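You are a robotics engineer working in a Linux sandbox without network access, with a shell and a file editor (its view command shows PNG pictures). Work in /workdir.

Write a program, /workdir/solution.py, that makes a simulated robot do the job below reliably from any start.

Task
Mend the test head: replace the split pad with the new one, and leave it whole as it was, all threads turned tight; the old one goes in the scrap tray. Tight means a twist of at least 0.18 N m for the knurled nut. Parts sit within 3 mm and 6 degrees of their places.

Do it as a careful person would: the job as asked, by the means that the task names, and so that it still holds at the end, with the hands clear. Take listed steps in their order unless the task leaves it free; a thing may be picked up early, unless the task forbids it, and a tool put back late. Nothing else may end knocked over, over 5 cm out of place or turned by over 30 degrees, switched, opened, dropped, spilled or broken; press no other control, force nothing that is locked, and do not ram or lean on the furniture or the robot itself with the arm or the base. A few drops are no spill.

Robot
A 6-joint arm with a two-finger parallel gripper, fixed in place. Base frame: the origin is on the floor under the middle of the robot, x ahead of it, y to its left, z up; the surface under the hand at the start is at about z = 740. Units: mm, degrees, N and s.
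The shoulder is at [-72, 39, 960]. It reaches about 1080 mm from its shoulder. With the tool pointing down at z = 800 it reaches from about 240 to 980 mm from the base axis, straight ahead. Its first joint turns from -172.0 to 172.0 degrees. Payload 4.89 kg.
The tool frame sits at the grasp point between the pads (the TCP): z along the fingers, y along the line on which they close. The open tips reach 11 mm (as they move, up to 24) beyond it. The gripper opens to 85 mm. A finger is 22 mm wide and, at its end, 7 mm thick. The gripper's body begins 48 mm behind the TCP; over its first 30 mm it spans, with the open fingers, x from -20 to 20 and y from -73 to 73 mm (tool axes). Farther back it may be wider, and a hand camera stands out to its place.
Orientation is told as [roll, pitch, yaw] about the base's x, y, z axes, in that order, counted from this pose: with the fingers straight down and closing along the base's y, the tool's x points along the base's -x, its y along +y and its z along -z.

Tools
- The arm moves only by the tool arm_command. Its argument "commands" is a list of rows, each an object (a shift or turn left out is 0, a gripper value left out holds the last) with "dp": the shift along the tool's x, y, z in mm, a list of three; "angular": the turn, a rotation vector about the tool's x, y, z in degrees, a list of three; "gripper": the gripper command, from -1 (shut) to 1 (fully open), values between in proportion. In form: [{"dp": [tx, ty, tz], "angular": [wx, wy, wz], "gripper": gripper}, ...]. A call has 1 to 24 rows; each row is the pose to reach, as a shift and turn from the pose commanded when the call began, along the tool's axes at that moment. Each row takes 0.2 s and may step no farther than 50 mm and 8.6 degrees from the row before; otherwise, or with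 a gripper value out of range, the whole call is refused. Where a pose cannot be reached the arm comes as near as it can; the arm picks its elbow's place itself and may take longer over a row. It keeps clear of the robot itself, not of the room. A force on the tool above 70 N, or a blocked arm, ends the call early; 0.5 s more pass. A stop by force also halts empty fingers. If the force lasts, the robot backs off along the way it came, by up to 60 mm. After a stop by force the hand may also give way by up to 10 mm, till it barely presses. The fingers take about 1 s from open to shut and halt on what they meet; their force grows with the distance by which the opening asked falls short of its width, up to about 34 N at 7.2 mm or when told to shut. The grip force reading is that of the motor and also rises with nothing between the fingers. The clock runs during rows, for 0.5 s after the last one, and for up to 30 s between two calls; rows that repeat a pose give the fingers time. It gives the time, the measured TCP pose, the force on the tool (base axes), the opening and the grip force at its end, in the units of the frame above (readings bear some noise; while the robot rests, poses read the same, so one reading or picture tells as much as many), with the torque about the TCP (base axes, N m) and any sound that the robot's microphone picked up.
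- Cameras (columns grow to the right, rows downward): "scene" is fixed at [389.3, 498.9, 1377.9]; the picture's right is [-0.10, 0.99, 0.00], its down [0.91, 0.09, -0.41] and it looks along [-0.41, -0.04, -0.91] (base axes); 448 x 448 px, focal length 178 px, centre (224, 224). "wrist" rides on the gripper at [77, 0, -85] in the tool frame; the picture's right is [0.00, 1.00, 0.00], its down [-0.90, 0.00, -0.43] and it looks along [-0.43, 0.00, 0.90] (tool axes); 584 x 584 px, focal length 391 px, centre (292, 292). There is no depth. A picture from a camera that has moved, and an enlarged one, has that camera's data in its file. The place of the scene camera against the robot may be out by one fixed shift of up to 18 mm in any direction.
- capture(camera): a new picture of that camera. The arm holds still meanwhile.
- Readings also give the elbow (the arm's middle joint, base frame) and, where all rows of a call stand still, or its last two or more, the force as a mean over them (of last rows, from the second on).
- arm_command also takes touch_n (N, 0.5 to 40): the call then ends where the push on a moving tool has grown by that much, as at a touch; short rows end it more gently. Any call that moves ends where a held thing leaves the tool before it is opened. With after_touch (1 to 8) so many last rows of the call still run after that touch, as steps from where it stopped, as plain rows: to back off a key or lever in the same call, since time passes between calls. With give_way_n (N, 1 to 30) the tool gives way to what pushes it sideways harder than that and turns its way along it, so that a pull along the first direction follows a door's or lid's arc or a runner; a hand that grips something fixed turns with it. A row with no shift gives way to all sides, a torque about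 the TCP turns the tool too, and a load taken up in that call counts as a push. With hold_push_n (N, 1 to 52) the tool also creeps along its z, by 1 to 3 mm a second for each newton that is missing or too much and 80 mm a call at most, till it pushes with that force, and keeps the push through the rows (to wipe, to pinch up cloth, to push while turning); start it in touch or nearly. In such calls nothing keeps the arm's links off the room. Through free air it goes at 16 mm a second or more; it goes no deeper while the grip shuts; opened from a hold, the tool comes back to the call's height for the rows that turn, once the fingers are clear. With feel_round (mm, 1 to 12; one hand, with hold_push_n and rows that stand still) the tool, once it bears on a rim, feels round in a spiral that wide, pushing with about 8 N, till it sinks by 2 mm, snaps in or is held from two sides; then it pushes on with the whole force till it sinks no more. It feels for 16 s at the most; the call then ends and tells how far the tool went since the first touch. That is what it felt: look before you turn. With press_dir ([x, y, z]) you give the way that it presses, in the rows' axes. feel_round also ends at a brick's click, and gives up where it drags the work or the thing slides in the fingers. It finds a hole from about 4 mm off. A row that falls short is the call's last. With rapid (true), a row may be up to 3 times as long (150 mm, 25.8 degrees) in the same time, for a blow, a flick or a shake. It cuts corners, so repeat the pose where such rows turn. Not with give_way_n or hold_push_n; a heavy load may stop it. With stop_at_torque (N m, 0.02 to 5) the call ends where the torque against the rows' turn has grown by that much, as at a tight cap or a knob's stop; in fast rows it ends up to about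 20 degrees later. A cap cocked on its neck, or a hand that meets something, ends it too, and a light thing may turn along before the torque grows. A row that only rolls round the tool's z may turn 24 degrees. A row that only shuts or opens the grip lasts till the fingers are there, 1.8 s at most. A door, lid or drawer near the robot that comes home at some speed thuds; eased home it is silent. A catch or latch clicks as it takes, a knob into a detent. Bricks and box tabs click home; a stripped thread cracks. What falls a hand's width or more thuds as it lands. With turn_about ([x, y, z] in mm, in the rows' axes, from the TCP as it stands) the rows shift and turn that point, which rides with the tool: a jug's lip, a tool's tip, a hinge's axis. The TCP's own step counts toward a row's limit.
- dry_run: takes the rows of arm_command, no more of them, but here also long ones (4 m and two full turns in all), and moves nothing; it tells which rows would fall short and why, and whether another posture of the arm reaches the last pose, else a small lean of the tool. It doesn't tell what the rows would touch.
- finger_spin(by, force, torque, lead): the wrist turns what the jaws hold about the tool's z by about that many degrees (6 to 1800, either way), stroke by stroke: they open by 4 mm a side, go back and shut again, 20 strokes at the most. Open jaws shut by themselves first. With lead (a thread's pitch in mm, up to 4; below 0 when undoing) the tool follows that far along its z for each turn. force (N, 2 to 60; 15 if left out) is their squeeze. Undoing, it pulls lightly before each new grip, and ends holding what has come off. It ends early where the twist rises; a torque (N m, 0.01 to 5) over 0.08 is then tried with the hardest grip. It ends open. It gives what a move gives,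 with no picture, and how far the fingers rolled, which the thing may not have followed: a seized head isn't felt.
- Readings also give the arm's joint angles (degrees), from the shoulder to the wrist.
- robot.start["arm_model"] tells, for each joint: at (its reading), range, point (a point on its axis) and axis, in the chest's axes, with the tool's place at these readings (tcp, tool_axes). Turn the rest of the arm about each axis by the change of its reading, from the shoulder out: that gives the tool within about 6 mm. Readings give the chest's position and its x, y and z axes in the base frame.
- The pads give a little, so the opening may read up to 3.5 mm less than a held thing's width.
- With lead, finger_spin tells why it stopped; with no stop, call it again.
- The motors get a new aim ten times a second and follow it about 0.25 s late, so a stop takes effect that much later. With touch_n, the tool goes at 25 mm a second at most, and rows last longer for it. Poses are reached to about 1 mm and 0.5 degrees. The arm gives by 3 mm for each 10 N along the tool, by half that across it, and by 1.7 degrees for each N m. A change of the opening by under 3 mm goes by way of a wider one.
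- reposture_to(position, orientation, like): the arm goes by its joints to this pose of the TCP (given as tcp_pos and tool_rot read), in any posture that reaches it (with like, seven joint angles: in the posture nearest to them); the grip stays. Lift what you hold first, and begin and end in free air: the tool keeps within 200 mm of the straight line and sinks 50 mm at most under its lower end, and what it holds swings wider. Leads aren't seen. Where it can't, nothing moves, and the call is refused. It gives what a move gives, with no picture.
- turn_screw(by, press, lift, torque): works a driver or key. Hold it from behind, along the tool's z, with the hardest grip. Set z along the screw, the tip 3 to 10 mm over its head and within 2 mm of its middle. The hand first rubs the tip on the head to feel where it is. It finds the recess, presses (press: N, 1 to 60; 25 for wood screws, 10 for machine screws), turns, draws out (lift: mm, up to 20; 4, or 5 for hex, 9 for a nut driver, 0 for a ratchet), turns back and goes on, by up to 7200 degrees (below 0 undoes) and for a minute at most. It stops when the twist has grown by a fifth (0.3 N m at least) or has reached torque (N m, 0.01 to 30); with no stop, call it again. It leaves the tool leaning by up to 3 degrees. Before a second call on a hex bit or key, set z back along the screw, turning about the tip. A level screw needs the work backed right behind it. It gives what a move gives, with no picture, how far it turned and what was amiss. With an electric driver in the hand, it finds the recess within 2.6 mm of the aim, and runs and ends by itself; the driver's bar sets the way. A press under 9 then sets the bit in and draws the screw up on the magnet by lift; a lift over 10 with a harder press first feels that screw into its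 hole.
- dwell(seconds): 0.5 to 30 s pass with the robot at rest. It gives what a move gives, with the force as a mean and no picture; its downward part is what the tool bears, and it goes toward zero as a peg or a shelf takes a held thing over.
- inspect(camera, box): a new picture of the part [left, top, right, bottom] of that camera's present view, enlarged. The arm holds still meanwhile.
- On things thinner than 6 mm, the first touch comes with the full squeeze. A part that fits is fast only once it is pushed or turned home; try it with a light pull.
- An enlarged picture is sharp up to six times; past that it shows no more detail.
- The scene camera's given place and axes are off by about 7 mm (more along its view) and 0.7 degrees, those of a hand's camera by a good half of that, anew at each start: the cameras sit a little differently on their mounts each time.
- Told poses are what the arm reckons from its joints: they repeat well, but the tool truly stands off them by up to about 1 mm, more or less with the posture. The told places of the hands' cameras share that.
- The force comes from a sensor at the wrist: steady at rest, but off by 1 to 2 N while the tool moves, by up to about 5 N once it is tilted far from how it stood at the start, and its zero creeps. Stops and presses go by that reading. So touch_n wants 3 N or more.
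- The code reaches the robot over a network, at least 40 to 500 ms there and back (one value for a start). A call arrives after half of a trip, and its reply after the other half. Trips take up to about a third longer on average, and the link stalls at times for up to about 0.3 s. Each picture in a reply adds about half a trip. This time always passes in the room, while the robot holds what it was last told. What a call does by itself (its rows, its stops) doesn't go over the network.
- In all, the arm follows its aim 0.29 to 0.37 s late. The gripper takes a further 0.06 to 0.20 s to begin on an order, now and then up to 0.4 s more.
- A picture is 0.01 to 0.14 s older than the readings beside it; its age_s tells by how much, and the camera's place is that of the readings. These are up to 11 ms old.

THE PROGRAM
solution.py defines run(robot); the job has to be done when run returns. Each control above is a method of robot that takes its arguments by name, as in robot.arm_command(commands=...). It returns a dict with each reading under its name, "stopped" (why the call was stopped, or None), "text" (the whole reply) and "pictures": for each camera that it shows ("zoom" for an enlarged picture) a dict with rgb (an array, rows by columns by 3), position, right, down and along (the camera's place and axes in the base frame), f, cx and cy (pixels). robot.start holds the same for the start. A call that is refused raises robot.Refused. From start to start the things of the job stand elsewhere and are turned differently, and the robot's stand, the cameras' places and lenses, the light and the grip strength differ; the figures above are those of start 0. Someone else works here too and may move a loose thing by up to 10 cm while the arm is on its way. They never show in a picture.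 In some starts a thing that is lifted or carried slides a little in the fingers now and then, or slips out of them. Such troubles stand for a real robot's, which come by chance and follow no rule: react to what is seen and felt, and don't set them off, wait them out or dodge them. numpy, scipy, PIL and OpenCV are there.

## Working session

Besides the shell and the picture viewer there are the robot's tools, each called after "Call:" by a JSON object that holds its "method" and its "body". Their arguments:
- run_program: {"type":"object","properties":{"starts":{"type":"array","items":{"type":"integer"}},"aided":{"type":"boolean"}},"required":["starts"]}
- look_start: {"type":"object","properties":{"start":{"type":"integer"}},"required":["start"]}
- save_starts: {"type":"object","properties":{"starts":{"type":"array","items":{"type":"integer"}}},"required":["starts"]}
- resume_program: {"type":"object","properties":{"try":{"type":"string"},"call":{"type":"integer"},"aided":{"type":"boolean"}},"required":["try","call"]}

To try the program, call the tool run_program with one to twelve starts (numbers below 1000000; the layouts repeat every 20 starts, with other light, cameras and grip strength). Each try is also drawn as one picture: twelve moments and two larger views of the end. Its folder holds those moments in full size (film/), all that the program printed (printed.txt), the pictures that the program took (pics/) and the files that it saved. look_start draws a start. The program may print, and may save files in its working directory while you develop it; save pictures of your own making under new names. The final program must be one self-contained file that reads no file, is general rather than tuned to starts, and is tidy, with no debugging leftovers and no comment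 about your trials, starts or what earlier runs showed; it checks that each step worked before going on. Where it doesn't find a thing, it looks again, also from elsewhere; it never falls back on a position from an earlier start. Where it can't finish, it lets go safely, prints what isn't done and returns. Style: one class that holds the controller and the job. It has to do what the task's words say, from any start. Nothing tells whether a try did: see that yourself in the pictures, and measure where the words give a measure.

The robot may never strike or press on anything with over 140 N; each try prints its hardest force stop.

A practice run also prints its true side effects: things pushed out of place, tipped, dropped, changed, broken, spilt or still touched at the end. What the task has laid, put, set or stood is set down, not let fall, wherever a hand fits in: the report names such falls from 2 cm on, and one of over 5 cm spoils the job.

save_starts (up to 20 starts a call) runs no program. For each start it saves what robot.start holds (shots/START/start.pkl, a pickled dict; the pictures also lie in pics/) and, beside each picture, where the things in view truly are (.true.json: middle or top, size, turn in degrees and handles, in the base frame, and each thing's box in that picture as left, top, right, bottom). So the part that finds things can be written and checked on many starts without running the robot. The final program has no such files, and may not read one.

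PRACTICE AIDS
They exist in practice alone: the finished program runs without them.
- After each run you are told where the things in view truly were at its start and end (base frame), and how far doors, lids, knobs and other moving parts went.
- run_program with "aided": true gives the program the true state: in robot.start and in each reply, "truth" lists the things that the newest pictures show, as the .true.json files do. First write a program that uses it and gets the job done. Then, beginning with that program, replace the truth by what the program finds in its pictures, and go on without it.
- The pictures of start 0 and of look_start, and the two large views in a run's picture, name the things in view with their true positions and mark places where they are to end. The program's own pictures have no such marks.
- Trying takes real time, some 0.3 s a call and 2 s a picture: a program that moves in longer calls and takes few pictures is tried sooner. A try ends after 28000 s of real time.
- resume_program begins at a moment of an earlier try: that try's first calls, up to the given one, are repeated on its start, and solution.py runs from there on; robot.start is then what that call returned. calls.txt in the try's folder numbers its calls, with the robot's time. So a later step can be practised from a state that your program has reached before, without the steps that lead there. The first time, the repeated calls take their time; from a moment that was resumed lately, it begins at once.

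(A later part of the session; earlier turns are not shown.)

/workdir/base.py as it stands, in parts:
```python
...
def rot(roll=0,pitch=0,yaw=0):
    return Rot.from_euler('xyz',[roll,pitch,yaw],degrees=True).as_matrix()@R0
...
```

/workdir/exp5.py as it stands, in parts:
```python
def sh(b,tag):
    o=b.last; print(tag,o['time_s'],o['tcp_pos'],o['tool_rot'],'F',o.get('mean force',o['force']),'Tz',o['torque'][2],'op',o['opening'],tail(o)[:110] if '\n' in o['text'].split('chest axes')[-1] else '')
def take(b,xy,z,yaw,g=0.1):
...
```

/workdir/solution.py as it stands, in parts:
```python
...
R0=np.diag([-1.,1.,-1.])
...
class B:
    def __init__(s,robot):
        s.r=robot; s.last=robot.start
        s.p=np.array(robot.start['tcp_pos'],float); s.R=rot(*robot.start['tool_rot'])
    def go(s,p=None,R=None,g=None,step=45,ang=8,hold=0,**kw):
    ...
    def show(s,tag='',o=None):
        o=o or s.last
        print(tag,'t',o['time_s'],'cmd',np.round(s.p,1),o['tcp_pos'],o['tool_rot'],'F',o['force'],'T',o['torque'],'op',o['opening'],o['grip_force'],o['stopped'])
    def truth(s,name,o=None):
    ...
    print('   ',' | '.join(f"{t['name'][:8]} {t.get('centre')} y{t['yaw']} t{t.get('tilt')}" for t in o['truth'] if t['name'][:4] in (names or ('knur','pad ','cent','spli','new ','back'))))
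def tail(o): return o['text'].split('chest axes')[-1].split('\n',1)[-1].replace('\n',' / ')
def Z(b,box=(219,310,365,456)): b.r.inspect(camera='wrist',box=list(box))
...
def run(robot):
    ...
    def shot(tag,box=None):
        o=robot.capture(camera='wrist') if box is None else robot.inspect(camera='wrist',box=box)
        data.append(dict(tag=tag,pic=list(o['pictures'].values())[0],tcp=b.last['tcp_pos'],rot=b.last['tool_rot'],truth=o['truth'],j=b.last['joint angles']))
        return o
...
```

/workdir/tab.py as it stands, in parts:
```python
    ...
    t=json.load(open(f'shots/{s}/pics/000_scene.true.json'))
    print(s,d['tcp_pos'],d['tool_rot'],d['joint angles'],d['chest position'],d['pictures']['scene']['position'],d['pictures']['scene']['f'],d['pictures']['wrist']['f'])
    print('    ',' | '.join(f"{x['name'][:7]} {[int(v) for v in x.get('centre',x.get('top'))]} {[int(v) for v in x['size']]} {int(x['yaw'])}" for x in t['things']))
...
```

View /workdir/a.png

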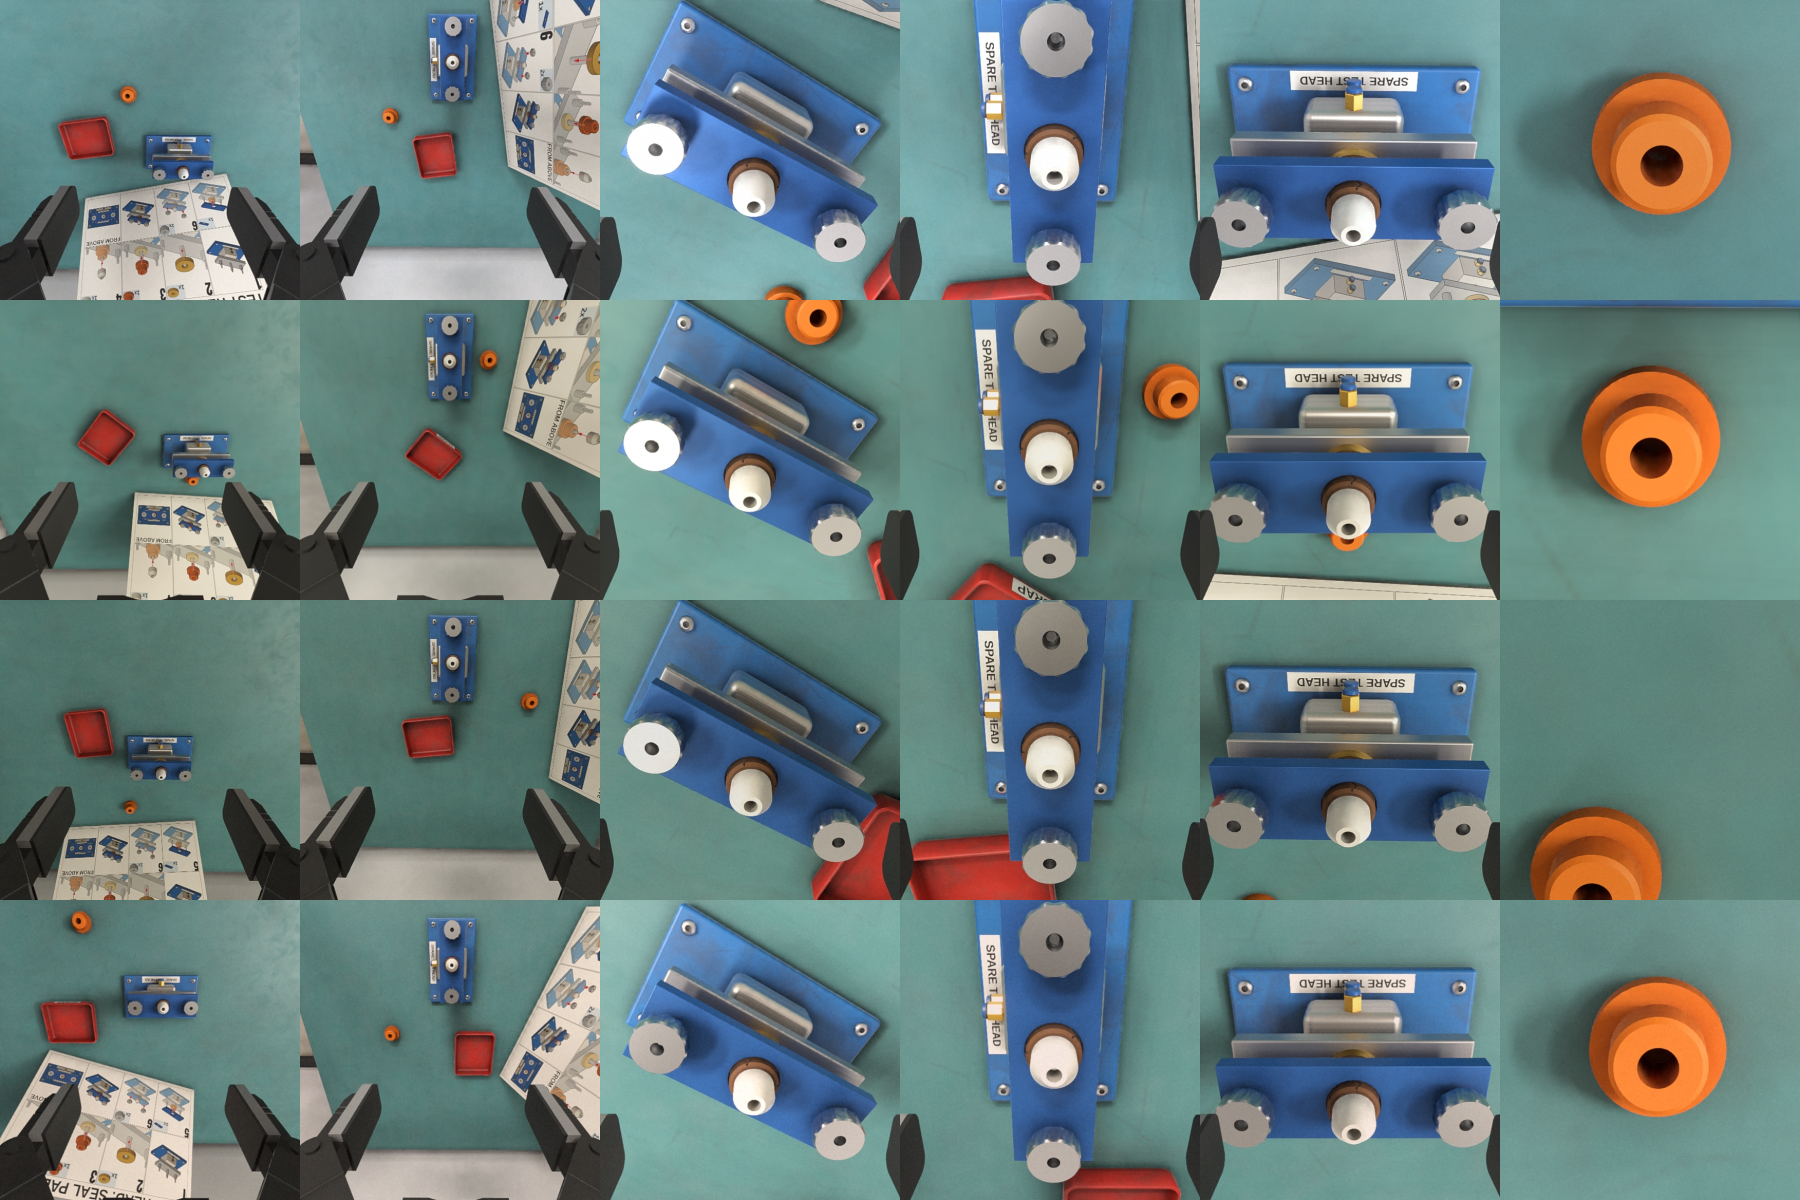

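```bash
cd /workdir; python3 - <<'E'
import pickle,numpy as np
d=pickle.load(open('runs/008_start11/data.pkl','rb'))
print(d[8]['tcp'],d[8]['rot'],d[8]['j'])
E
cat > geo.py <<'E'
import pickle,json,numpy as np,cv2
from PIL import Image
from scipy.optimize import least_squares
from scipy.ndimage import map_coordinates
from scipy.spatial.transform import Rotation as Rot
def load(f):
    d=json.load(open(f+'.json')); d['rgb']=np.array(Image.open(f+'.png').convert('RGB')); return d
def cam(p,c):
    A=np.array([p['right'],p['down'],p['along']],float).T
    return np.array(p['position'])+A@c[:3],A@Rot.from_rotvec(c[3:6],degrees=True).as_matrix()
def proj(p,c,X):
    e,A=cam(p,c); q=(np.asarray(X,float)-e)@A
    return q[...,:2]/q[...,2:]*p['f']+[p['cx']-.5,p['cy']-.5]
def circ(c,r,n=48,a0=0,a1=360):
    a=np.radians(np.linspace(a0,a1,n,endpoint=False)); return np.array(c)+r*np.c_[np.cos(a),np.sin(a),0*a],np.c_[-np.sin(a),np.cos(a),0*a]
def snap(p,c,X,T,k):
    im=cv2.GaussianBlur(p['rgb'].astype(np.float32),(0,0),.8)
    u=proj(p,c,X); t=proj(p,c,X+T*.1)-u; n=np.c_[-t[:,1],t[:,0]]; n/=np.linalg.norm(n,axis=1)[:,None]
    s=np.arange(-k-.5,k+.6,.25); P=u[:,None]+n[:,None]*s[None,:,None]
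    v=np.stack([map_coordinates(im[...,i],[P[...,1],P[...,0]],order=3) for i in range(3)],-1)
    g=np.linalg.norm(v[:,4:]-v[:,:-4],axis=-1); i=g.argmax(1)
    return u+n*s[2:-2][i][:,None],n
def calib(s):
    d=[x for x in pickle.load(open(f'runs/008_start{s}/data.pkl','rb')) if x['tag']=='cal']
    H=np.array([t for t in d[0]['truth'] if t['name']=='pad holder'][0]['centre'])
    obs=[]
    for x in d:
        p=x['pic']; g=cv2.GaussianBlur(p['rgb'].astype(np.float32),(0,0),1.5); G=np.sqrt((np.gradient(g,axis=0)**2+np.gradient(g,axis=1)**2).sum(-1))
        for k,(dx,z,rr) in enumerate(((-53,857,(3.4,13.3)),(0,864,(3.3,5.8)),(53,857,(3.4,13.3)))):
            C=np.array([H[0]+dx,H[1],z]); X=np.vstack([circ(C,r)[0] for r in rr]); u=proj(p,np.zeros(6),X)
            best=max(((np.minimum(G[np.clip((u[:,1]+j).round().astype(int),0,583),np.clip((u[:,0]+i).round().astype(int),0,583)],25).mean(),i,j) for i in range(-30,31) for j in range(-30,31)))
            q=dict(p,cx=p['cx']+best[1],cy=p['cy']+best[2])
            for m,r in enumerate(rr[:1]):
                X,T=circ(C,r); U,n=snap(q,np.zeros(6),X,T,3); obs.append((p,k,m,U,n))
    def res(v):
        out=[]
        for p,k,m,U,n in obs:
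            C=[v[6+2*k],v[7+2*k],(857,v[12],857)[k]]; X,_=circ(C,v[13+(k==1)]); out.append(((proj(p,v[:6],X)-U)*n).sum(1))
        return np.concatenate(out)
    v0=np.r_[np.zeros(6),H[0]-53,H[1],H[0],H[1],H[0]+53,H[1],864,3.4,3.3]
    r=least_squares(res,v0,loss='soft_l1',f_scale=.5); print(s,np.round(r.x,2),np.median(abs(r.fun)).round(2))
    from base import rot
    x=d[0]; e,A=cam(x['pic'],r.x); R=rot(*x['rot']); print('   cam in tool',np.round(R.T@(e-x['tcp']),2),np.round(R.T@A[:,2],4))
    return r.x
if __name__=='__main__':
    np.set_printoptions(suppress=True,linewidth=200)
    pickle.dump({s:calib(s) for s in (0,10,11,15)},open('cal.pkl','wb'))
E
python3 geo.py
```

```text
[345.7, 830.6, 929.7] [0.0, -0.1, 90.0] [62.2, 62.2, 0.0, 25.8, 88.1, 89.9, -27.7]
0 [ -2.16   1.16   3.97   0.01   0.04  -0.26 174.09 684.99 227.27 684.75 280.34 684.53 863.98   3.3    3.28] 0.31
   cam in tool [ 74.86  -3.46 -80.58] [-0.4307  0.0012  0.9025]
10 [ -0.26   2.1    2.33  -0.34   0.09  -0.45 125.49 685.61 178.38 685.94 231.27 686.25 863.84   3.26   3.25] 0.2
   cam in tool [ 74.8    0.64 -82.84] [-0.4362  0.0018  0.8999]
11 [  0.66   0.29   3.64  -0.06  -0.27  -1.15 225.11 684.25 278.48 684.61 331.83 684.97 863.97   3.32   3.31] 0.2
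   cam in tool [ 73.36   0.82 -81.04] [-0.4314 -0.004   0.9022]
15 [ -1.6    2.48   0.7    0.42  -0.08   0.38 226.44 536.47 279.71 535.96 332.83 535.46 863.93   3.28   3.26] 0.3
   cam in tool [ 73.79   0.23 -84.21] [-0.4236 -0.0001  0.9059]
```

```bash
cd /workdir; cat > geo2.py <<'E'
from geo import *
np.set_printoptions(suppress=True,linewidth=200)
def centres(s):
    d=[x for x in pickle.load(open(f'runs/008_start{s}/data.pkl','rb')) if x['tag']=='cal']
    H=np.array([t for t in d[0]['truth'] if t['name']=='pad holder'][0]['centre'])
    v=pickle.load(open('cal.pkl','rb'))[s]; obs=[]
    for x in d:
        p=x['pic']
        for k in range(3):
            C=np.array([v[6+2*k],v[7+2*k],(857,v[12],857)[k]]); sh=np.zeros(2)
            for it in range(3):
                q=dict(p,cx=p['cx']+sh[0],cy=p['cy']+sh[1]); X,T=circ(C,3.3); U,n=snap(q,v,X,T,2.5)
                r=least_squares(lambda a:((proj(q,v,X)+a[:2]-U)*n).sum(1)+a[2],np.zeros(3),loss='cauchy',f_scale=.3); sh+=r.x[:2]
            obs.append((p,k,proj(p,v,C)+sh))
    return obs,v
for s in (0,10,11,15):
    obs,v=centres(s)
    for mode in (0,1,2):
        def res(w):
            out=[]
            for p,k,u in obs:
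                a=np.radians(w[8]); C=[w[6]+(k-1)*53*np.cos(a),w[7]+(k-1)*53*np.sin(a),(857,864,857)[k]]
                c=np.array([p['cx']-.5,p['cy']-.5]); n=(proj(p,w,C)-c)/p['f']
                n=n*(1+(mode>0)*w[9]/100+(mode>1)*w[10]*(n@n))
                out.append(n*p['f']+c-u)
            return np.concatenate(out)
        r=least_squares(res,np.r_[v[:6],v[8:10],0,0,0]); print(s,mode,r.x.round(2),np.sqrt(np.mean(r.fun**2)).round(2))
        if mode==0: print('    ',r.fun.round(1))
E
python3 geo2.py
```

```text
0 0 [ -2.23   1.3    4.29   0.04   0.06  -0.35 227.22 684.75  -0.15   0.     0.  ] 0.45
     [ 0.7  0.5  0.8  0.6  0.4  0.3  0.1 -0.4  0.1 -1.  -0.  -1.  -0.2 -0.3  0.  -0.2 -0.  -0.1 -0.7 -0.1 -0.3  0.1 -0.4  0.1 -0.3  0.8 -0.1  0.5 -0.   0.1]
0 1 [ -2.22   1.29   4.45   0.04   0.06  -0.34 227.22 684.75  -0.15  -0.1    0.  ] 0.45
0 2 [ -2.23   1.29   4.44   0.04   0.06  -0.35 227.22 684.75  -0.14  -0.13   0.  ] 0.45
10 0 [ -0.25   2.12   1.98  -0.33   0.09  -0.43 178.38 685.94   0.32   0.     0.  ] 0.31
     [-0.1 -0.8 -0.4 -0.4 -0.1 -0.4 -0.3  0.4 -0.1  0.5  0.2  0.1 -0.2  0.2 -0.2  0.3 -0.   0.1  0.5  0.3  0.1  0.2  0.2 -0.3  0.3 -0.   0.1  0.2  0.1 -0.4]
10 1 [ -0.26   2.14   1.6   -0.33   0.09  -0.43 178.38 685.94   0.32   0.23   0.  ] 0.3
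10 2 [ -0.26   2.14   1.58  -0.33   0.09  -0.43 178.38 685.94   0.32   0.21   0.  ] 0.3
11 0 [  0.63   0.61   4.6    0.01  -0.27  -1.18 278.46 684.59   0.41   0.     0.  ] 0.34
     [ 0.4 -0.5 -0.2 -0.2 -0.1 -0.  -0.5  0.1 -0.3 -0.3 -0.  -0.3 -0.4 -0.  -0.2 -0.   0.1 -0.2 -0.2  0.7 -0.1  0.8  0.5  0.4  0.4  0.1  0.3 -0.1  0.3 -0.4]
11 1 [  0.63   0.65   3.69   0.01  -0.27  -1.18 278.46 684.6    0.42   0.55   0.  ] 0.32
11 2 [  0.63   0.65   3.71   0.01  -0.27  -1.18 278.46 684.6    0.42   0.6   -0.01] 0.32
15 0 [ -1.53   2.57   1.21   0.42  -0.12   0.29 279.64 535.96  -0.45   0.     0.  ] 0.36
     [ 0.8  0.2  0.6  0.2  0.3 -0.2 -0.2 -0.5 -0.2 -0.6 -0.3 -0.7 -0.1 -0.1  0.2  0.   0.1 -0.1 -0.6 -0.1 -0.3  0.4 -0.5  0.3 -0.1  0.5  0.2  0.5  0.2  0.2]
15 1 [ -1.54   2.59   0.68   0.43  -0.11   0.29 279.64 535.96  -0.45   0.32   0.  ] 0.36
15 2 [ -1.55   2.59   0.68   0.42  -0.11   0.29 279.64 535.96  -0.45   0.3    0.  ] 0.36
```

```bash
cd /workdir; cat > geo3.py <<'E'
from geo import *
np.set_printoptions(suppress=True,linewidth=200)
c=np.array([-2.2,1.3,4.2,0.04,0.06,-0.35]); H=np.array([227.22,684.75])
def rect(p,xr,zr,s=8,y=H[1]):
    x,z=np.meshgrid(np.arange(xr[0],xr[1],1/s),np.arange(zr[1],zr[0],-1/s))
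    u=proj(p,c,np.stack([x+H[0],0*x+y,z],-1)).astype(np.float32)
    im=cv2.remap(p['rgb'],u[...,0],u[...,1],cv2.INTER_CUBIC)
    for zz in range(zr[0],zr[1],5):
        r=int((zr[1]-zz)*s); cv2.line(im,(0,r),(im.shape[1],r),(255,0,255),1) if zz%10==0 else None; cv2.putText(im,str(zz),(2,r-2),0,.4,(255,0,0))
    for xx in range(xr[0],xr[1],10):
        r=int((xx-xr[0])*s); cv2.line(im,(r,0),(r,12),(255,0,255),1); cv2.putText(im,str(xx),(r,24),0,.4,(255,0,0))
    return im
a=rect(load('runs/006_start0/pics/173_zoom'),(-80,80),(795,865))
b=rect(load('runs/003_start0/pics/011_wrist'),(-80,80),(820,875))
Image.fromarray(np.vstack([a,b])).save('a.png')
def fitc(p,C,r,a0=0,a1=360,k=8,free='xyr'):
    v=np.r_[C,r].astype(float); idx=['xyzr'.index(f) for f in free]
    for kk in (k,k/2,2):
        X,T=circ(v[:3],v[3],60,a0,a1); U,n=snap(p,c,X,T,kk)
        def res(w):
            q=v.copy(); q[idx]=w; return ((proj(p,c,circ(q[:3],q[3],60,a0,a1)[0])-U)*n).sum(1)
        s=least_squares(res,v[idx],loss='cauchy',f_scale=.7); v[idx]=s.x
    return v.round(2),np.median(abs(s.fun)).round(2)
P='runs/006_start0/pics/'
p=load(P+'102_zoom'); v,_=fitc(p,[*H,864],3.3); print('nose bore',v,_); print('nose top',fitc(p,v[:3],5.6)); print('nose foot',fitc(p,[*v[:2],846],10.4,190,350,free='zr'))
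p=load(P+'149_zoom'); v,_=fitc(p,[*H,845],5.6,150,390); print('pad bore',v,_)
for nm,z,r,a0,a1 in (('top',845,11.9,150,390),('cham',843.5,13.4,180,360),('neckfoot',829,13.4,190,350),('flange',829,19,160,380)): print(nm,fitc(p,[*v[:2],z],r,a0,a1,free='zr'))
p=load(P+'123_zoom'); print('holder hole',fitc(p,[*H,839],14.3,180,360,k=4),fitc(p,[H[0]-53,H[1],839],3.8,200,400,k=4))
d=pickle.load(open('runs/008_start0/data.pkl','rb')); p=d[8]['pic']; v,_=fitc(p,[355,533,765],5.6,k=14); print('new bore',v,_)
for nm,z,r,a0,a1 in (('top',765,11.9,0,360),('cham',763.5,13.4,0,360),('flange',749,19,150,390)): print(nm,fitc(p,[*v[:2],z],r,a0,a1,free='zr',k=5))
p=d[3]['pic']; print('nut',fitc(p,[H[0]-53,H[1],857],13.4,k=4),fitc(p,[H[0]+53,H[1],857],13.4,k=4))
E
python3 geo3.py
```

```text
nose bore [226.87 685.13 864.     3.34] 0.01
nose top (array([226.86, 685.12, 864.  ,   5.5 ]), np.float64(0.23))
nose foot (array([226.87, 685.13, 845.86,  10.57]), np.float64(0.24))
pad bore [227.05 685.55 845.     5.56] 0.47
top (array([227.05, 685.55, 844.9 ,  11.86]), np.float64(0.25))
cham (array([227.05, 685.55, 843.39,  13.39]), np.float64(0.23))
neckfoot (array([227.05, 685.55, 828.81,  13.42]), np.float64(0.28))
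flange (array([227.05, 685.55, 828.75,  19.1 ]), np.float64(0.68))
holder hole (array([226.81, 684.58, 839.  ,  14.28]), np.float64(0.13)) (array([173.93, 684.59, 839.  ,   3.09]), np.float64(0.23))
new bore [353.38 532.59 765.     5.53] 0.02
top (array([353.38, 532.59, 764.94,  11.8 ]), np.float64(0.23))
cham (array([353.38, 532.59, 763.45,  13.34]), np.float64(0.23))
flange (array([353.38, 532.59, 748.78,  19.07]), np.float64(0.24))
nut (array([174.28, 684.93, 857.  ,  13.14]), np.float64(0.19)) (array([280.61, 684.65, 857.  ,  13.12]), np.float64(0.03))
```

View /workdir/a.png

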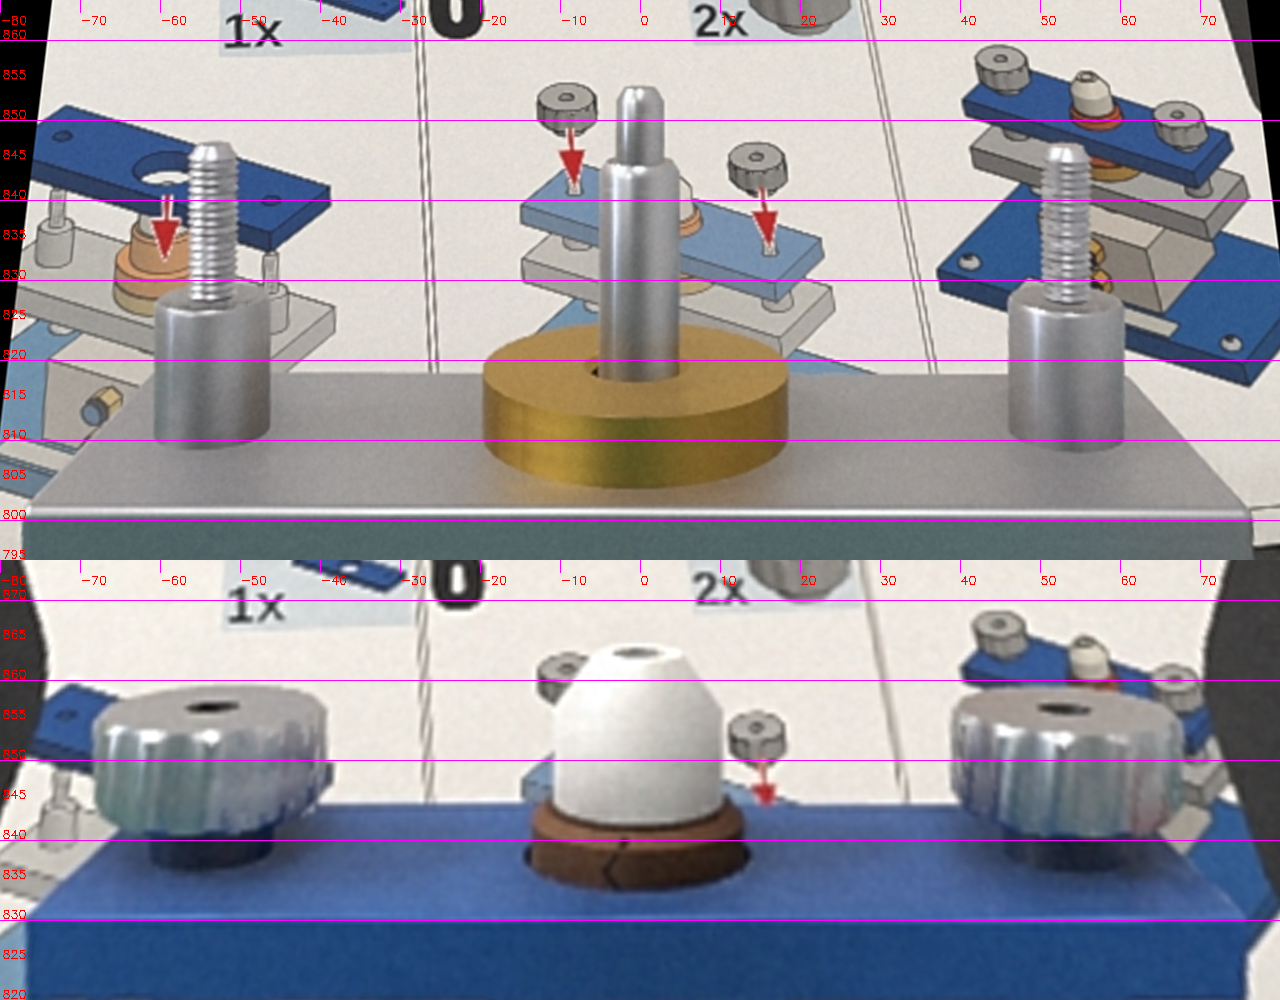

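```bash
cd /workdir; python3 - <<'E'
from geo import *
np.set_printoptions(suppress=True,linewidth=200)
def hsv(im): 
    h=cv2.cvtColor(cv2.GaussianBlur(im,(0,0),1).astype(np.float32)/255,cv2.COLOR_RGB2HSV); return h
for s in range(20):
    d=pickle.load(open(f'shots/{s}/start.pkl','rb')); h=hsv(d['pictures']['wrist']['rgb']); H,S,V=h[...,0],h[...,1],h[...,2]
    out=f'{s:2d}'
    for nm,m in (('mat',(H>130)&(H<200)&(S>.15)&(V>.25)),('blue',(H>200)&(H<240)&(S>.45)&(V>.2)),('red',((H>340)|(H<12))&(S>.55)&(V>.2)),('or',(H>12)&(H<36)&(S>.65)&(V>.4))):
        m=cv2.erode(m.astype(np.uint8),np.ones((5,5)))>0
        if m.sum()>20:
            HH=(H+40)%360-40; out+=f" | {nm} H{np.percentile(HH[m],[2,50,98]).round(0)} S{np.percentile(S[m],[2,50,98]).round(2)} V{np.median(V[m]):.2f}"
    print(out)
c=np.array([-2.2,1.3,4.2,0.04,0.06,-0.35]); Hc=np.array([227.22,684.75])
d=pickle.load(open('runs/008_start0/data.pkl','rb'))
for i in (1,2,5):
  p=d[i]['pic']
  for z in (752,):
    x,y=np.meshgrid(np.arange(-110,110,.5),np.arange(-80,80,.5)); u=proj(p,c,np.stack([x+Hc[0],y+Hc[1],0*x+z],-1)).astype(np.float32)
    h=hsv(cv2.remap(p['rgb'],u[...,0],u[...,1],cv2.INTER_LINEAR)); m=(h[...,0]>200)&(h[...,0]<240)&(h[...,1]>.45)
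    print(i,z,np.percentile(x[m&(abs(y)>42)&(abs(y)<48)],[.2,99.8]),np.percentile(y[m],[.1,99.9]))
p=load('runs/006_start0/pics/158_zoom'); h=hsv(p['rgb']); print('brown',h[200,300],h[330,200],h[300,420])
E
```

```text
 0 | mat H[178. 181. 183.] S[0.27 0.31 0.35] V0.55 | blue H[212. 215. 218.] S[0.54 0.66 0.71] V0.55 | red H[1. 3. 3.] S[0.61 0.71 0.78] V0.64 | or H[22. 24. 26.] S[0.74 0.84 0.93] V0.75
 1 | mat H[174. 177. 180.] S[0.27 0.31 0.34] V0.57 | blue H[209. 213. 215.] S[0.54 0.6  0.75] V0.56 | red H[2. 3. 4.] S[0.63 0.73 0.82] V0.67 | or H[21. 23. 25.] S[0.77 0.83 0.86] V0.78
 2 | mat H[157. 162. 165.] S[0.19 0.24 0.28] V0.59 | blue H[210. 213. 217.] S[0.48 0.59 0.67] V0.52 | red H[3. 4. 5.] S[0.72 0.79 0.87] V0.58 | or H[21. 22. 23.] S[0.83 0.88 0.94] V0.65
 3 | mat H[182. 183. 185.] S[0.3  0.34 0.37] V0.65 | blue H[212. 214. 218.] S[0.53 0.66 0.72] V0.63 | red H[1. 2. 3.] S[0.61 0.69 0.76] V0.59 | or H[22. 23. 24.] S[0.76 0.84 0.93] V0.72
 4 | mat H[163. 167. 170.] S[0.24 0.27 0.3 ] V0.52
 5 | mat H[172. 175. 177.] S[0.28 0.32 0.35] V0.54 | blue H[210. 214. 217.] S[0.54 0.66 0.7 ] V0.53 | red H[2. 4. 5.] S[0.62 0.73 0.81] V0.55 | or H[23. 24. 26.] S[0.79 0.83 0.88] V0.75
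 6 | mat H[186. 187. 189.] S[0.31 0.36 0.39] V0.54 | blue H[212. 215. 219.] S[0.51 0.69 0.78] V0.54 | red H[1. 2. 2.] S[0.64 0.72 0.83] V0.58
 7 | mat H[177. 179. 180.] S[0.27 0.32 0.35] V0.63 | blue H[211. 214. 217.] S[0.54 0.67 0.73] V0.62 | red H[3. 3. 4.] S[0.67 0.73 0.8 ] V0.65 | or H[21. 24. 28.] S[0.74 0.82 0.89] V0.85
 8 | mat H[175. 177. 179.] S[0.28 0.32 0.36] V0.58 | blue H[210. 213. 216.] S[0.54 0.67 0.71] V0.60 | red H[2. 3. 4.] S[0.62 0.7  0.76] V0.56 | or H[22. 24. 27.] S[0.78 0.84 0.89] V0.75
 9 | mat H[162. 165. 168.] S[0.24 0.28 0.31] V0.49 | red H[3. 4. 5.] S[0.71 0.78 0.86] V0.60 | or H[21. 22. 24.] S[0.81 0.86 0.91] V0.73
10 | mat H[162. 165. 168.] S[0.25 0.3  0.33] V0.54 | blue H[209. 213. 215.] S[0.51 0.64 0.68] V0.49 | red H[4. 5. 6.] S[0.67 0.76 0.85] V0.57 | or H[22. 24. 25.] S[0.8  0.85 0.88] V0.81
11 | mat H[160. 164. 168.] S[0.27 0.31 0.34] V0.41
12 | mat H[174. 177. 179.] S[0.26 0.31 0.33] V0.52 | blue H[209. 213. 215.] S[0.53 0.61 0.73] V0.49 | red H[3. 3. 5.] S[0.67 0.71 0.74] V0.45
13 | mat H[169. 172. 173.] S[0.26 0.31 0.35] V0.55 | blue H[210. 212. 216.] S[0.54 0.64 0.72] V0.48 | red H[3. 4. 5.] S[0.62 0.74 0.82] V0.53 | or H[22. 23. 24.] S[0.81 0.87 0.94] V0.55
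14 | mat H[183. 185. 187.] S[0.3  0.34 0.37] V0.51 | blue H[212. 217. 218.] S[0.56 0.69 0.72] V0.50 | red H[1. 2. 3.] S[0.63 0.71 0.8 ] V0.55 | or H[22. 25. 26.] S[0.76 0.81 0.83] V0.79
15 | mat H[166. 170. 174.] S[0.22 0.29 0.33] V0.53 | blue H[210. 213. 218.] S[0.49 0.62 0.7 ] V0.45 | red H[2. 4. 5.] S[0.66 0.73 0.79] V0.47 | or H[21. 22. 23.] S[0.82 0.87 0.94] V0.64
16 | mat H[167. 171. 174.] S[0.24 0.29 0.32] V0.54 | blue H[210. 213. 217.] S[0.52 0.64 0.7 ] V0.53 | red H[3. 4. 5.] S[0.69 0.77 0.83] V0.54 | or H[22. 23. 25.] S[0.79 0.86 0.94] V0.78
17 | mat H[159. 164. 167.] S[0.22 0.28 0.31] V0.46 | blue H[210. 214. 217.] S[0.5  0.61 0.64] V0.44 | red H[3. 4. 6.] S[0.65 0.76 0.84] V0.55 | or H[21. 23. 25.] S[0.8  0.84 0.91] V0.71
18 | mat H[178. 180. 183.] S[0.31 0.36 0.39] V0.49 | blue H[210. 213. 216.] S[0.48 0.64 0.77] V0.52 | red H[2. 3. 4.] S[0.64 0.72 0.76] V0.56 | or H[23. 25. 26.] S[0.77 0.81 0.86] V0.82
19 | mat H[167. 170. 172.] S[0.25 0.3  0.34] V0.58 | blue H[210. 212. 216.] S[0.53 0.63 0.71] V0.46 | red H[3. 4. 5.] S[0.68 0.75 0.84] V0.52 | or H[22. 23. 24.] S[0.82 0.87 0.96] V0.65
1 752 [-85.5  83.5] [-49.  51.]
2 752 [-84.5  97.5] [-75.   50.5]
5 752 [-106.011  103.511] [-52.   79.5]
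brown [22.666649    0.49450532  0.35686275] [19.090885    0.45833305  0.1882353 ] [22.222198    0.45762685  0.23137255]
```

```bash
cd /workdir; cat > core.py <<'E'
"""Mends the test head: its split seal pad goes in the scrap tray, the new one in its place.

The head is stripped (nuts, holder, nose, pad) and built up again in the leaflet's order.
Everything is found with the wrist camera, by colour first and then by fitting the outline
of the part. Lengths are in mm and angles in degrees. A part's pose (p, R) is the middle
of its foot and its axes.
"""
from types import SimpleNamespace

import cv2
import numpy as np
from scipy.optimize import least_squares
from scipy.spatial.transform import Rotation

EX, EY, UP = np.eye(3)
TOOL_DOWN = np.diag([-1.0, 1.0, -1.0])

# profile: (radius, height) up the outside; half: half length and width; width: between the
# fingers; waist: height of the grip; floor: lowest height for the fingertips; rests: tilts
# at which it can lie; seat: its foot over the bench when fitted; entry: top of what it goes over.
NUT = SimpleNamespace(profile=((7.7, 0), (7.7, 6), (13.7, 6.01), (13.7, 17), (13.14, 18)),
                      bore=3.3, half=(14, 14), height=18, width=27.5, waist=12, floor=3.5,
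                      rests=(0, 44, 90, 180), seat=99, entry=108.5)
NOSE = SimpleNamespace(profile=((10.5, 0), (10.5, 10), (5.5, 18)),
                       bore=3.32, half=(10.5, 10.5), height=18, width=20.8, waist=5.5, floor=1.8,
                       rests=(0, 90, 180), seat=106, entry=115)
PAD = SimpleNamespace(profile=((19.05, 0), (19.05, 8.8), (13.37, 8.81), (13.37, 23.45), (11.83, 24.93)),
                      bore=5.54, half=(19, 19), height=24.93, width=26.6, waist=17, floor=11,
                      rests=(0, 111, 180), seat=80, entry=115)
HOLDER = SimpleNamespace(profile=None, holes=((-53, 3.6), (0, 14.28), (53, 3.6)),
                         half=(68, 22), height=10, width=44, waist=5.5, floor=1.3,
                         rests=(0,), seat=89, entry=124)
# name: shape, colour, place along the head
PARTS = {"first nut": (NUT, "grey", -53), "second nut": (NUT, "grey", 53),
         "holder": (HOLDER, "blue", 0), "nose": (NOSE, "grey", 0),
         "split pad": (PAD, "brown", 0), "new pad": (PAD, "orange", 0)}
NUTS = ("first nut", "second nut")
# The head's fixed body as boxes: half length, half width, top.
HEAD_BODY = ((85, 50, 16), (34, 52, 52), (70, 26, 72), (19, 19, 80), (60, 7, 115))
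TRAY_HALF, TRAY_RIM, TRAY_FLOOR = (60, 50), 26, 4
# Ranges of hue, saturation and value.
COLOURS = {"mat": ((145, 198), (0.17, 0.6), (0.1, 2)), "blue": ((202, 235), (0.42, 1), (0.1, 2)),
           "red": ((-15, 11), (0.5, 1), (0.1, 2)), "orange": ((14, 34), (0.68, 1), (0.25, 2)),
           "brown": ((12, 36), (0.3, 0.68), (0.08, 0.75)), "grey": ((-40, 320), (0, 0.17), (0.2, 2))}
MAT_TINT = np.array([0.69, 1.0, 0.974])

PITCH, THREAD_START = 1.0, 6.0      # a nut rests this far over its seat before it is turned
STROKE = 270
SNUG, TIGHT = 0.08, 0.3             # N m
SHUT, WIDE = 0.0, 85.0
ATTEMPTS = 8


class Mender:
    """The controller and the job."""

    class Retry(Exception):
        """A step went wrong in a way that a new look and a new grip may mend."""

    class Unfinished(Exception):
        """The job can't go on."""

    def __init__(self, robot):
        self.robot = robot
        self.reading = robot.start
        self.arm = robot.start["arm_model"]
        self.p, self.R = self.measured()                # the commanded pose of the tool
        self.mount = np.zeros(6)                        # true camera against the told one
        self.gain = np.ones(3, np.float32)              # white balance
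        self.bench = 740.0
        self.head = self.tray = self.held = None
        self.at = {}                                    # last known pose of each part
        self.cell, self.corner = 4.0, -1200.0           # a map of the bench
        ticks = np.arange(self.corner, -self.corner, self.cell)
        self.grid = np.stack(np.meshgrid(ticks, ticks, indexing="ij"), -1)
        self.mat = np.zeros(self.grid.shape[:2], bool)  # ever seen bare
        self.bare = self.mat.copy()                     # bare when last seen
        self.beyond = np.full(self.mat.shape, 1e3)      # signed distance out of the bare mat

    # ------------------------------------------------------------------ geometry

    @staticmethod
    def pose(p, R, **more):
        return SimpleNamespace(p=np.array(p, float), R=R, **more)

    @staticmethod
    def turn(vector):
        return cv2.Rodrigues(np.radians(np.asarray(vector, float)))[0]

    @staticmethod
    def turn_vector(R):
        return Rotation.from_matrix(R).as_rotvec(degrees=True)

    @staticmethod
    def wrap(angle):
        return (angle + 180) % 360 - 180

    @staticmethod
    def bearing(v):
        return np.degrees(np.arctan2(v[1], v[0]))

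    @staticmethod
    def tilt(R):
        return np.degrees(np.arccos(np.clip(R[2, 2], -1, 1)))

    def axes(self, yaw, lean=0.0):
        """Axes turned by yaw about the vertical, with z leaning toward their x."""
        return self.turn(UP * yaw) @ self.turn(EY * lean)

    def mid_yaw(self, p):
        """The tool's yaw at p with the last joint in the middle of its range."""
        pivot = np.add(self.reading["chest position"], self.arm["point"][0])
        swing = self.bearing(p - pivot) - self.bearing(self.reading["tcp_pos"] - pivot)
        return self.reading["joint angles"][0] + self.wrap(swing)

    def split(self, p, R):
        """A tool orientation as a lean (rotation vector) and a yaw that the wrist can reach."""
        side = np.cross(UP, -R[:, 2])
        lean = side / max(np.linalg.norm(side), 1e-9) * self.tilt(R @ TOOL_DOWN)
        yaw = self.bearing(self.turn(-lean) @ -R[:, 0])
        mid = self.mid_yaw(p)
        return lean, mid + self.wrap(yaw - mid)

    def line(self, p0, R0, p1, R1, step=40.0):
        """Tool poses from one pose to another, a row apart."""
        (lean0, yaw0), (lean1, yaw1) = self.split(p0, R0), self.split(p1, R1)
        angle = np.linalg.norm(lean1 - lean0) + abs(yaw1 - yaw0)
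        n = int(max(np.linalg.norm(p1 - p0) / step, angle / 8.3)) + 1
        return [(p0 + (p1 - p0) * t,
                 self.turn(lean0 + (lean1 - lean0) * t) @ self.axes(yaw0 + (yaw1 - yaw0) * t) @ TOOL_DOWN)
                for t in np.arange(1, n + 1) / n]

    @staticmethod
    def tip(opening):
        """How far the fingertips reach beyond the TCP."""
        return np.interp(opening, (0, 21, 29, 38, 47, 60, 85), (23.5, 23.5, 23.1, 22.3, 21.0, 18.6, 10.6))

    def seat(self, name):
        shape, _, along = PARTS[name]
        return self.head.p + self.head.R @ [along, 0, shape.seat]

    def on_head(self, name):
        """Whether the part was last known on or right over its stud."""
        return name in self.at and np.linalg.norm((self.at[name].p - self.seat(name))[:2]) < 5

    # ------------------------------------------------------------------ reach and room

    def chain(self, joints):
        """The joints' points and axes and the tool's pose at these joint angles."""
        R, shift = np.array(self.reading["chest axes"]).T, np.array(self.reading["chest position"])
        points, axes = [], []
        for point, axis, angle in zip(self.arm["point"], self.arm["axis"], joints - self.arm["at"]):
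            points.append(shift + R @ point)
            axes.append(R @ axis)
            R = R @ self.turn(np.multiply(axis, angle))
            shift = points[-1] - R @ point
        return np.array(points), np.array(axes), shift + R @ self.arm["tcp"], R @ np.transpose(self.arm["tool_axes"])

    def reaches(self, p, R):
        """Whether the arm gets to this pose with its joints at ease and its wrist in the clear."""
        joints = np.array(self.reading["joint angles"], float)
        low, high = np.transpose(self.arm["range"])
        low, high = low + (6, 6, 0, 18, 6, 195, 6), high - (6, 6, 0, 12, 6, 15, 6)
        for aim_p, aim_R in self.line(self.p, self.R, p, R)[::2] + [(p, R)] * 5:
            points, axes, now_p, now_R = self.chain(joints)
            miss = np.r_[aim_p - now_p, 200 * np.radians(self.turn_vector(aim_R @ now_R.T))]
            jacobian = np.c_[np.cross(axes, now_p - points), 200 * axes].T
            change = np.degrees(np.linalg.lstsq(jacobian, miss, rcond=1e-3)[0])
            joints = np.clip(joints + np.clip(change, -25, 25), low, high)
        return np.linalg.norm(miss) < 1 and self.room(points[4:], 65, floor=True) > 0

    def within_reach(self, p, R):
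        """The point p, drawn toward the middle of the workspace as far as the arm needs."""
        radius = np.linalg.norm(p[:2])
        inward = np.r_[p[:2], 0] / radius * np.sign(550 - radius)
        for distance in range(0, 500, 15):
            if self.reaches(p + inward * distance, R):
                return p + inward * distance
        raise self.Retry("a place is out of reach")

    def room(self, centres, radii, skip=None, floor=False):
        """The least gap between some balls and what stands on the bench.

        Whatever bounds the bare mat is taken to rise as steeply as the leaflet does.
        """
        boxes = [(self.head, box[:2], self.bench + box[2]) for box in HEAD_BODY if self.head]
        boxes += [(self.tray, TRAY_HALF, self.bench + TRAY_RIM)] if self.tray else []
        boxes += [(pose, PARTS[name][0].half, pose.p[2] + PARTS[name][0].height)
                  for name, pose in self.at.items() if name not in (skip, self.held and self.held.name)]
        height = centres[:, 2] - self.bench
        i, j = np.clip((centres[:, :2] - self.corner) / self.cell + 0.5, 0, len(self.mat) - 1).astype(int).T
        gaps = [np.maximum((height - 2 * self.beyond[i, j]) / 5 ** 0.5, height - 270)]
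        gaps += [height] if floor else []
        for pose, half, top in boxes:
            out = np.c_[np.abs((centres - pose.p) @ self.axes(self.bearing(pose.R[:, 1]) - 90))[:, :2] - half,
                        centres[:, 2] - top]
            gaps.append(np.linalg.norm(np.maximum(out, 0), axis=1) + np.minimum(out.max(1), 0))
        return np.min(np.array(gaps) - radii)

    def held_points(self):
        """Points round the held part, in the tool's frame."""
        shape = PARTS[self.held.name][0]
        box = [(x * shape.half[0], y * shape.half[1], z)
               for x in np.linspace(-1, 1, 5) for y in (-1, 0, 1) for z in (0, shape.height)]
        return self.held.p + np.array(box) @ self.held.R.T

    def hand_room(self, poses, opening=None, skip=None):
        """The least gap round the hand, its camera and its load over these tool poses."""
        opening = self.reading["opening"] if opening is None else opening
        half, tip = opening / 2, self.tip(opening)
        fingers = [(x, side * y, z, r) for side in (-1, 1) for x, y, z, r in (
            (-7, half + 4, tip - 4, 5), (7, half + 4, tip - 4, 5), (0, half + 6, tip - 24, 13),
            (0, half + 14, tip - 50, 19))]
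        fingers += [(*point, 0) for point in self.held_points()] if self.held else []
        body = [(0, -48, -68, 24), (0, 48, -68, 24), (0, 0, -100, 42), (78, 0, -92, 33), (0, 0, -170, 45)]
        gaps = []
        for balls, floor in ((np.array(fingers), False), (np.array(body), True)):
            centres = np.vstack([p + balls[:, :3] @ R.T for p, R in poses])
            gaps.append(self.room(centres, np.tile(balls[:, 3], len(poses)), skip, floor))
        return min(gaps)

    # ------------------------------------------------------------------ motion

    def measured(self):
        R = Rotation.from_euler("xyz", self.reading["tool_rot"], degrees=True).as_matrix()
        return np.array(self.reading["tcp_pos"], float), R @ TOOL_DOWN

    def push(self):
        """The upward force on the tool."""
        return self.reading.get("mean force", self.reading["force"])[2]

    def follow(self, poses, opening=None, **options):
        """Takes the tool through these poses; tells why it was stopped, if it was."""
        for first in range(0, len(poses), 24):
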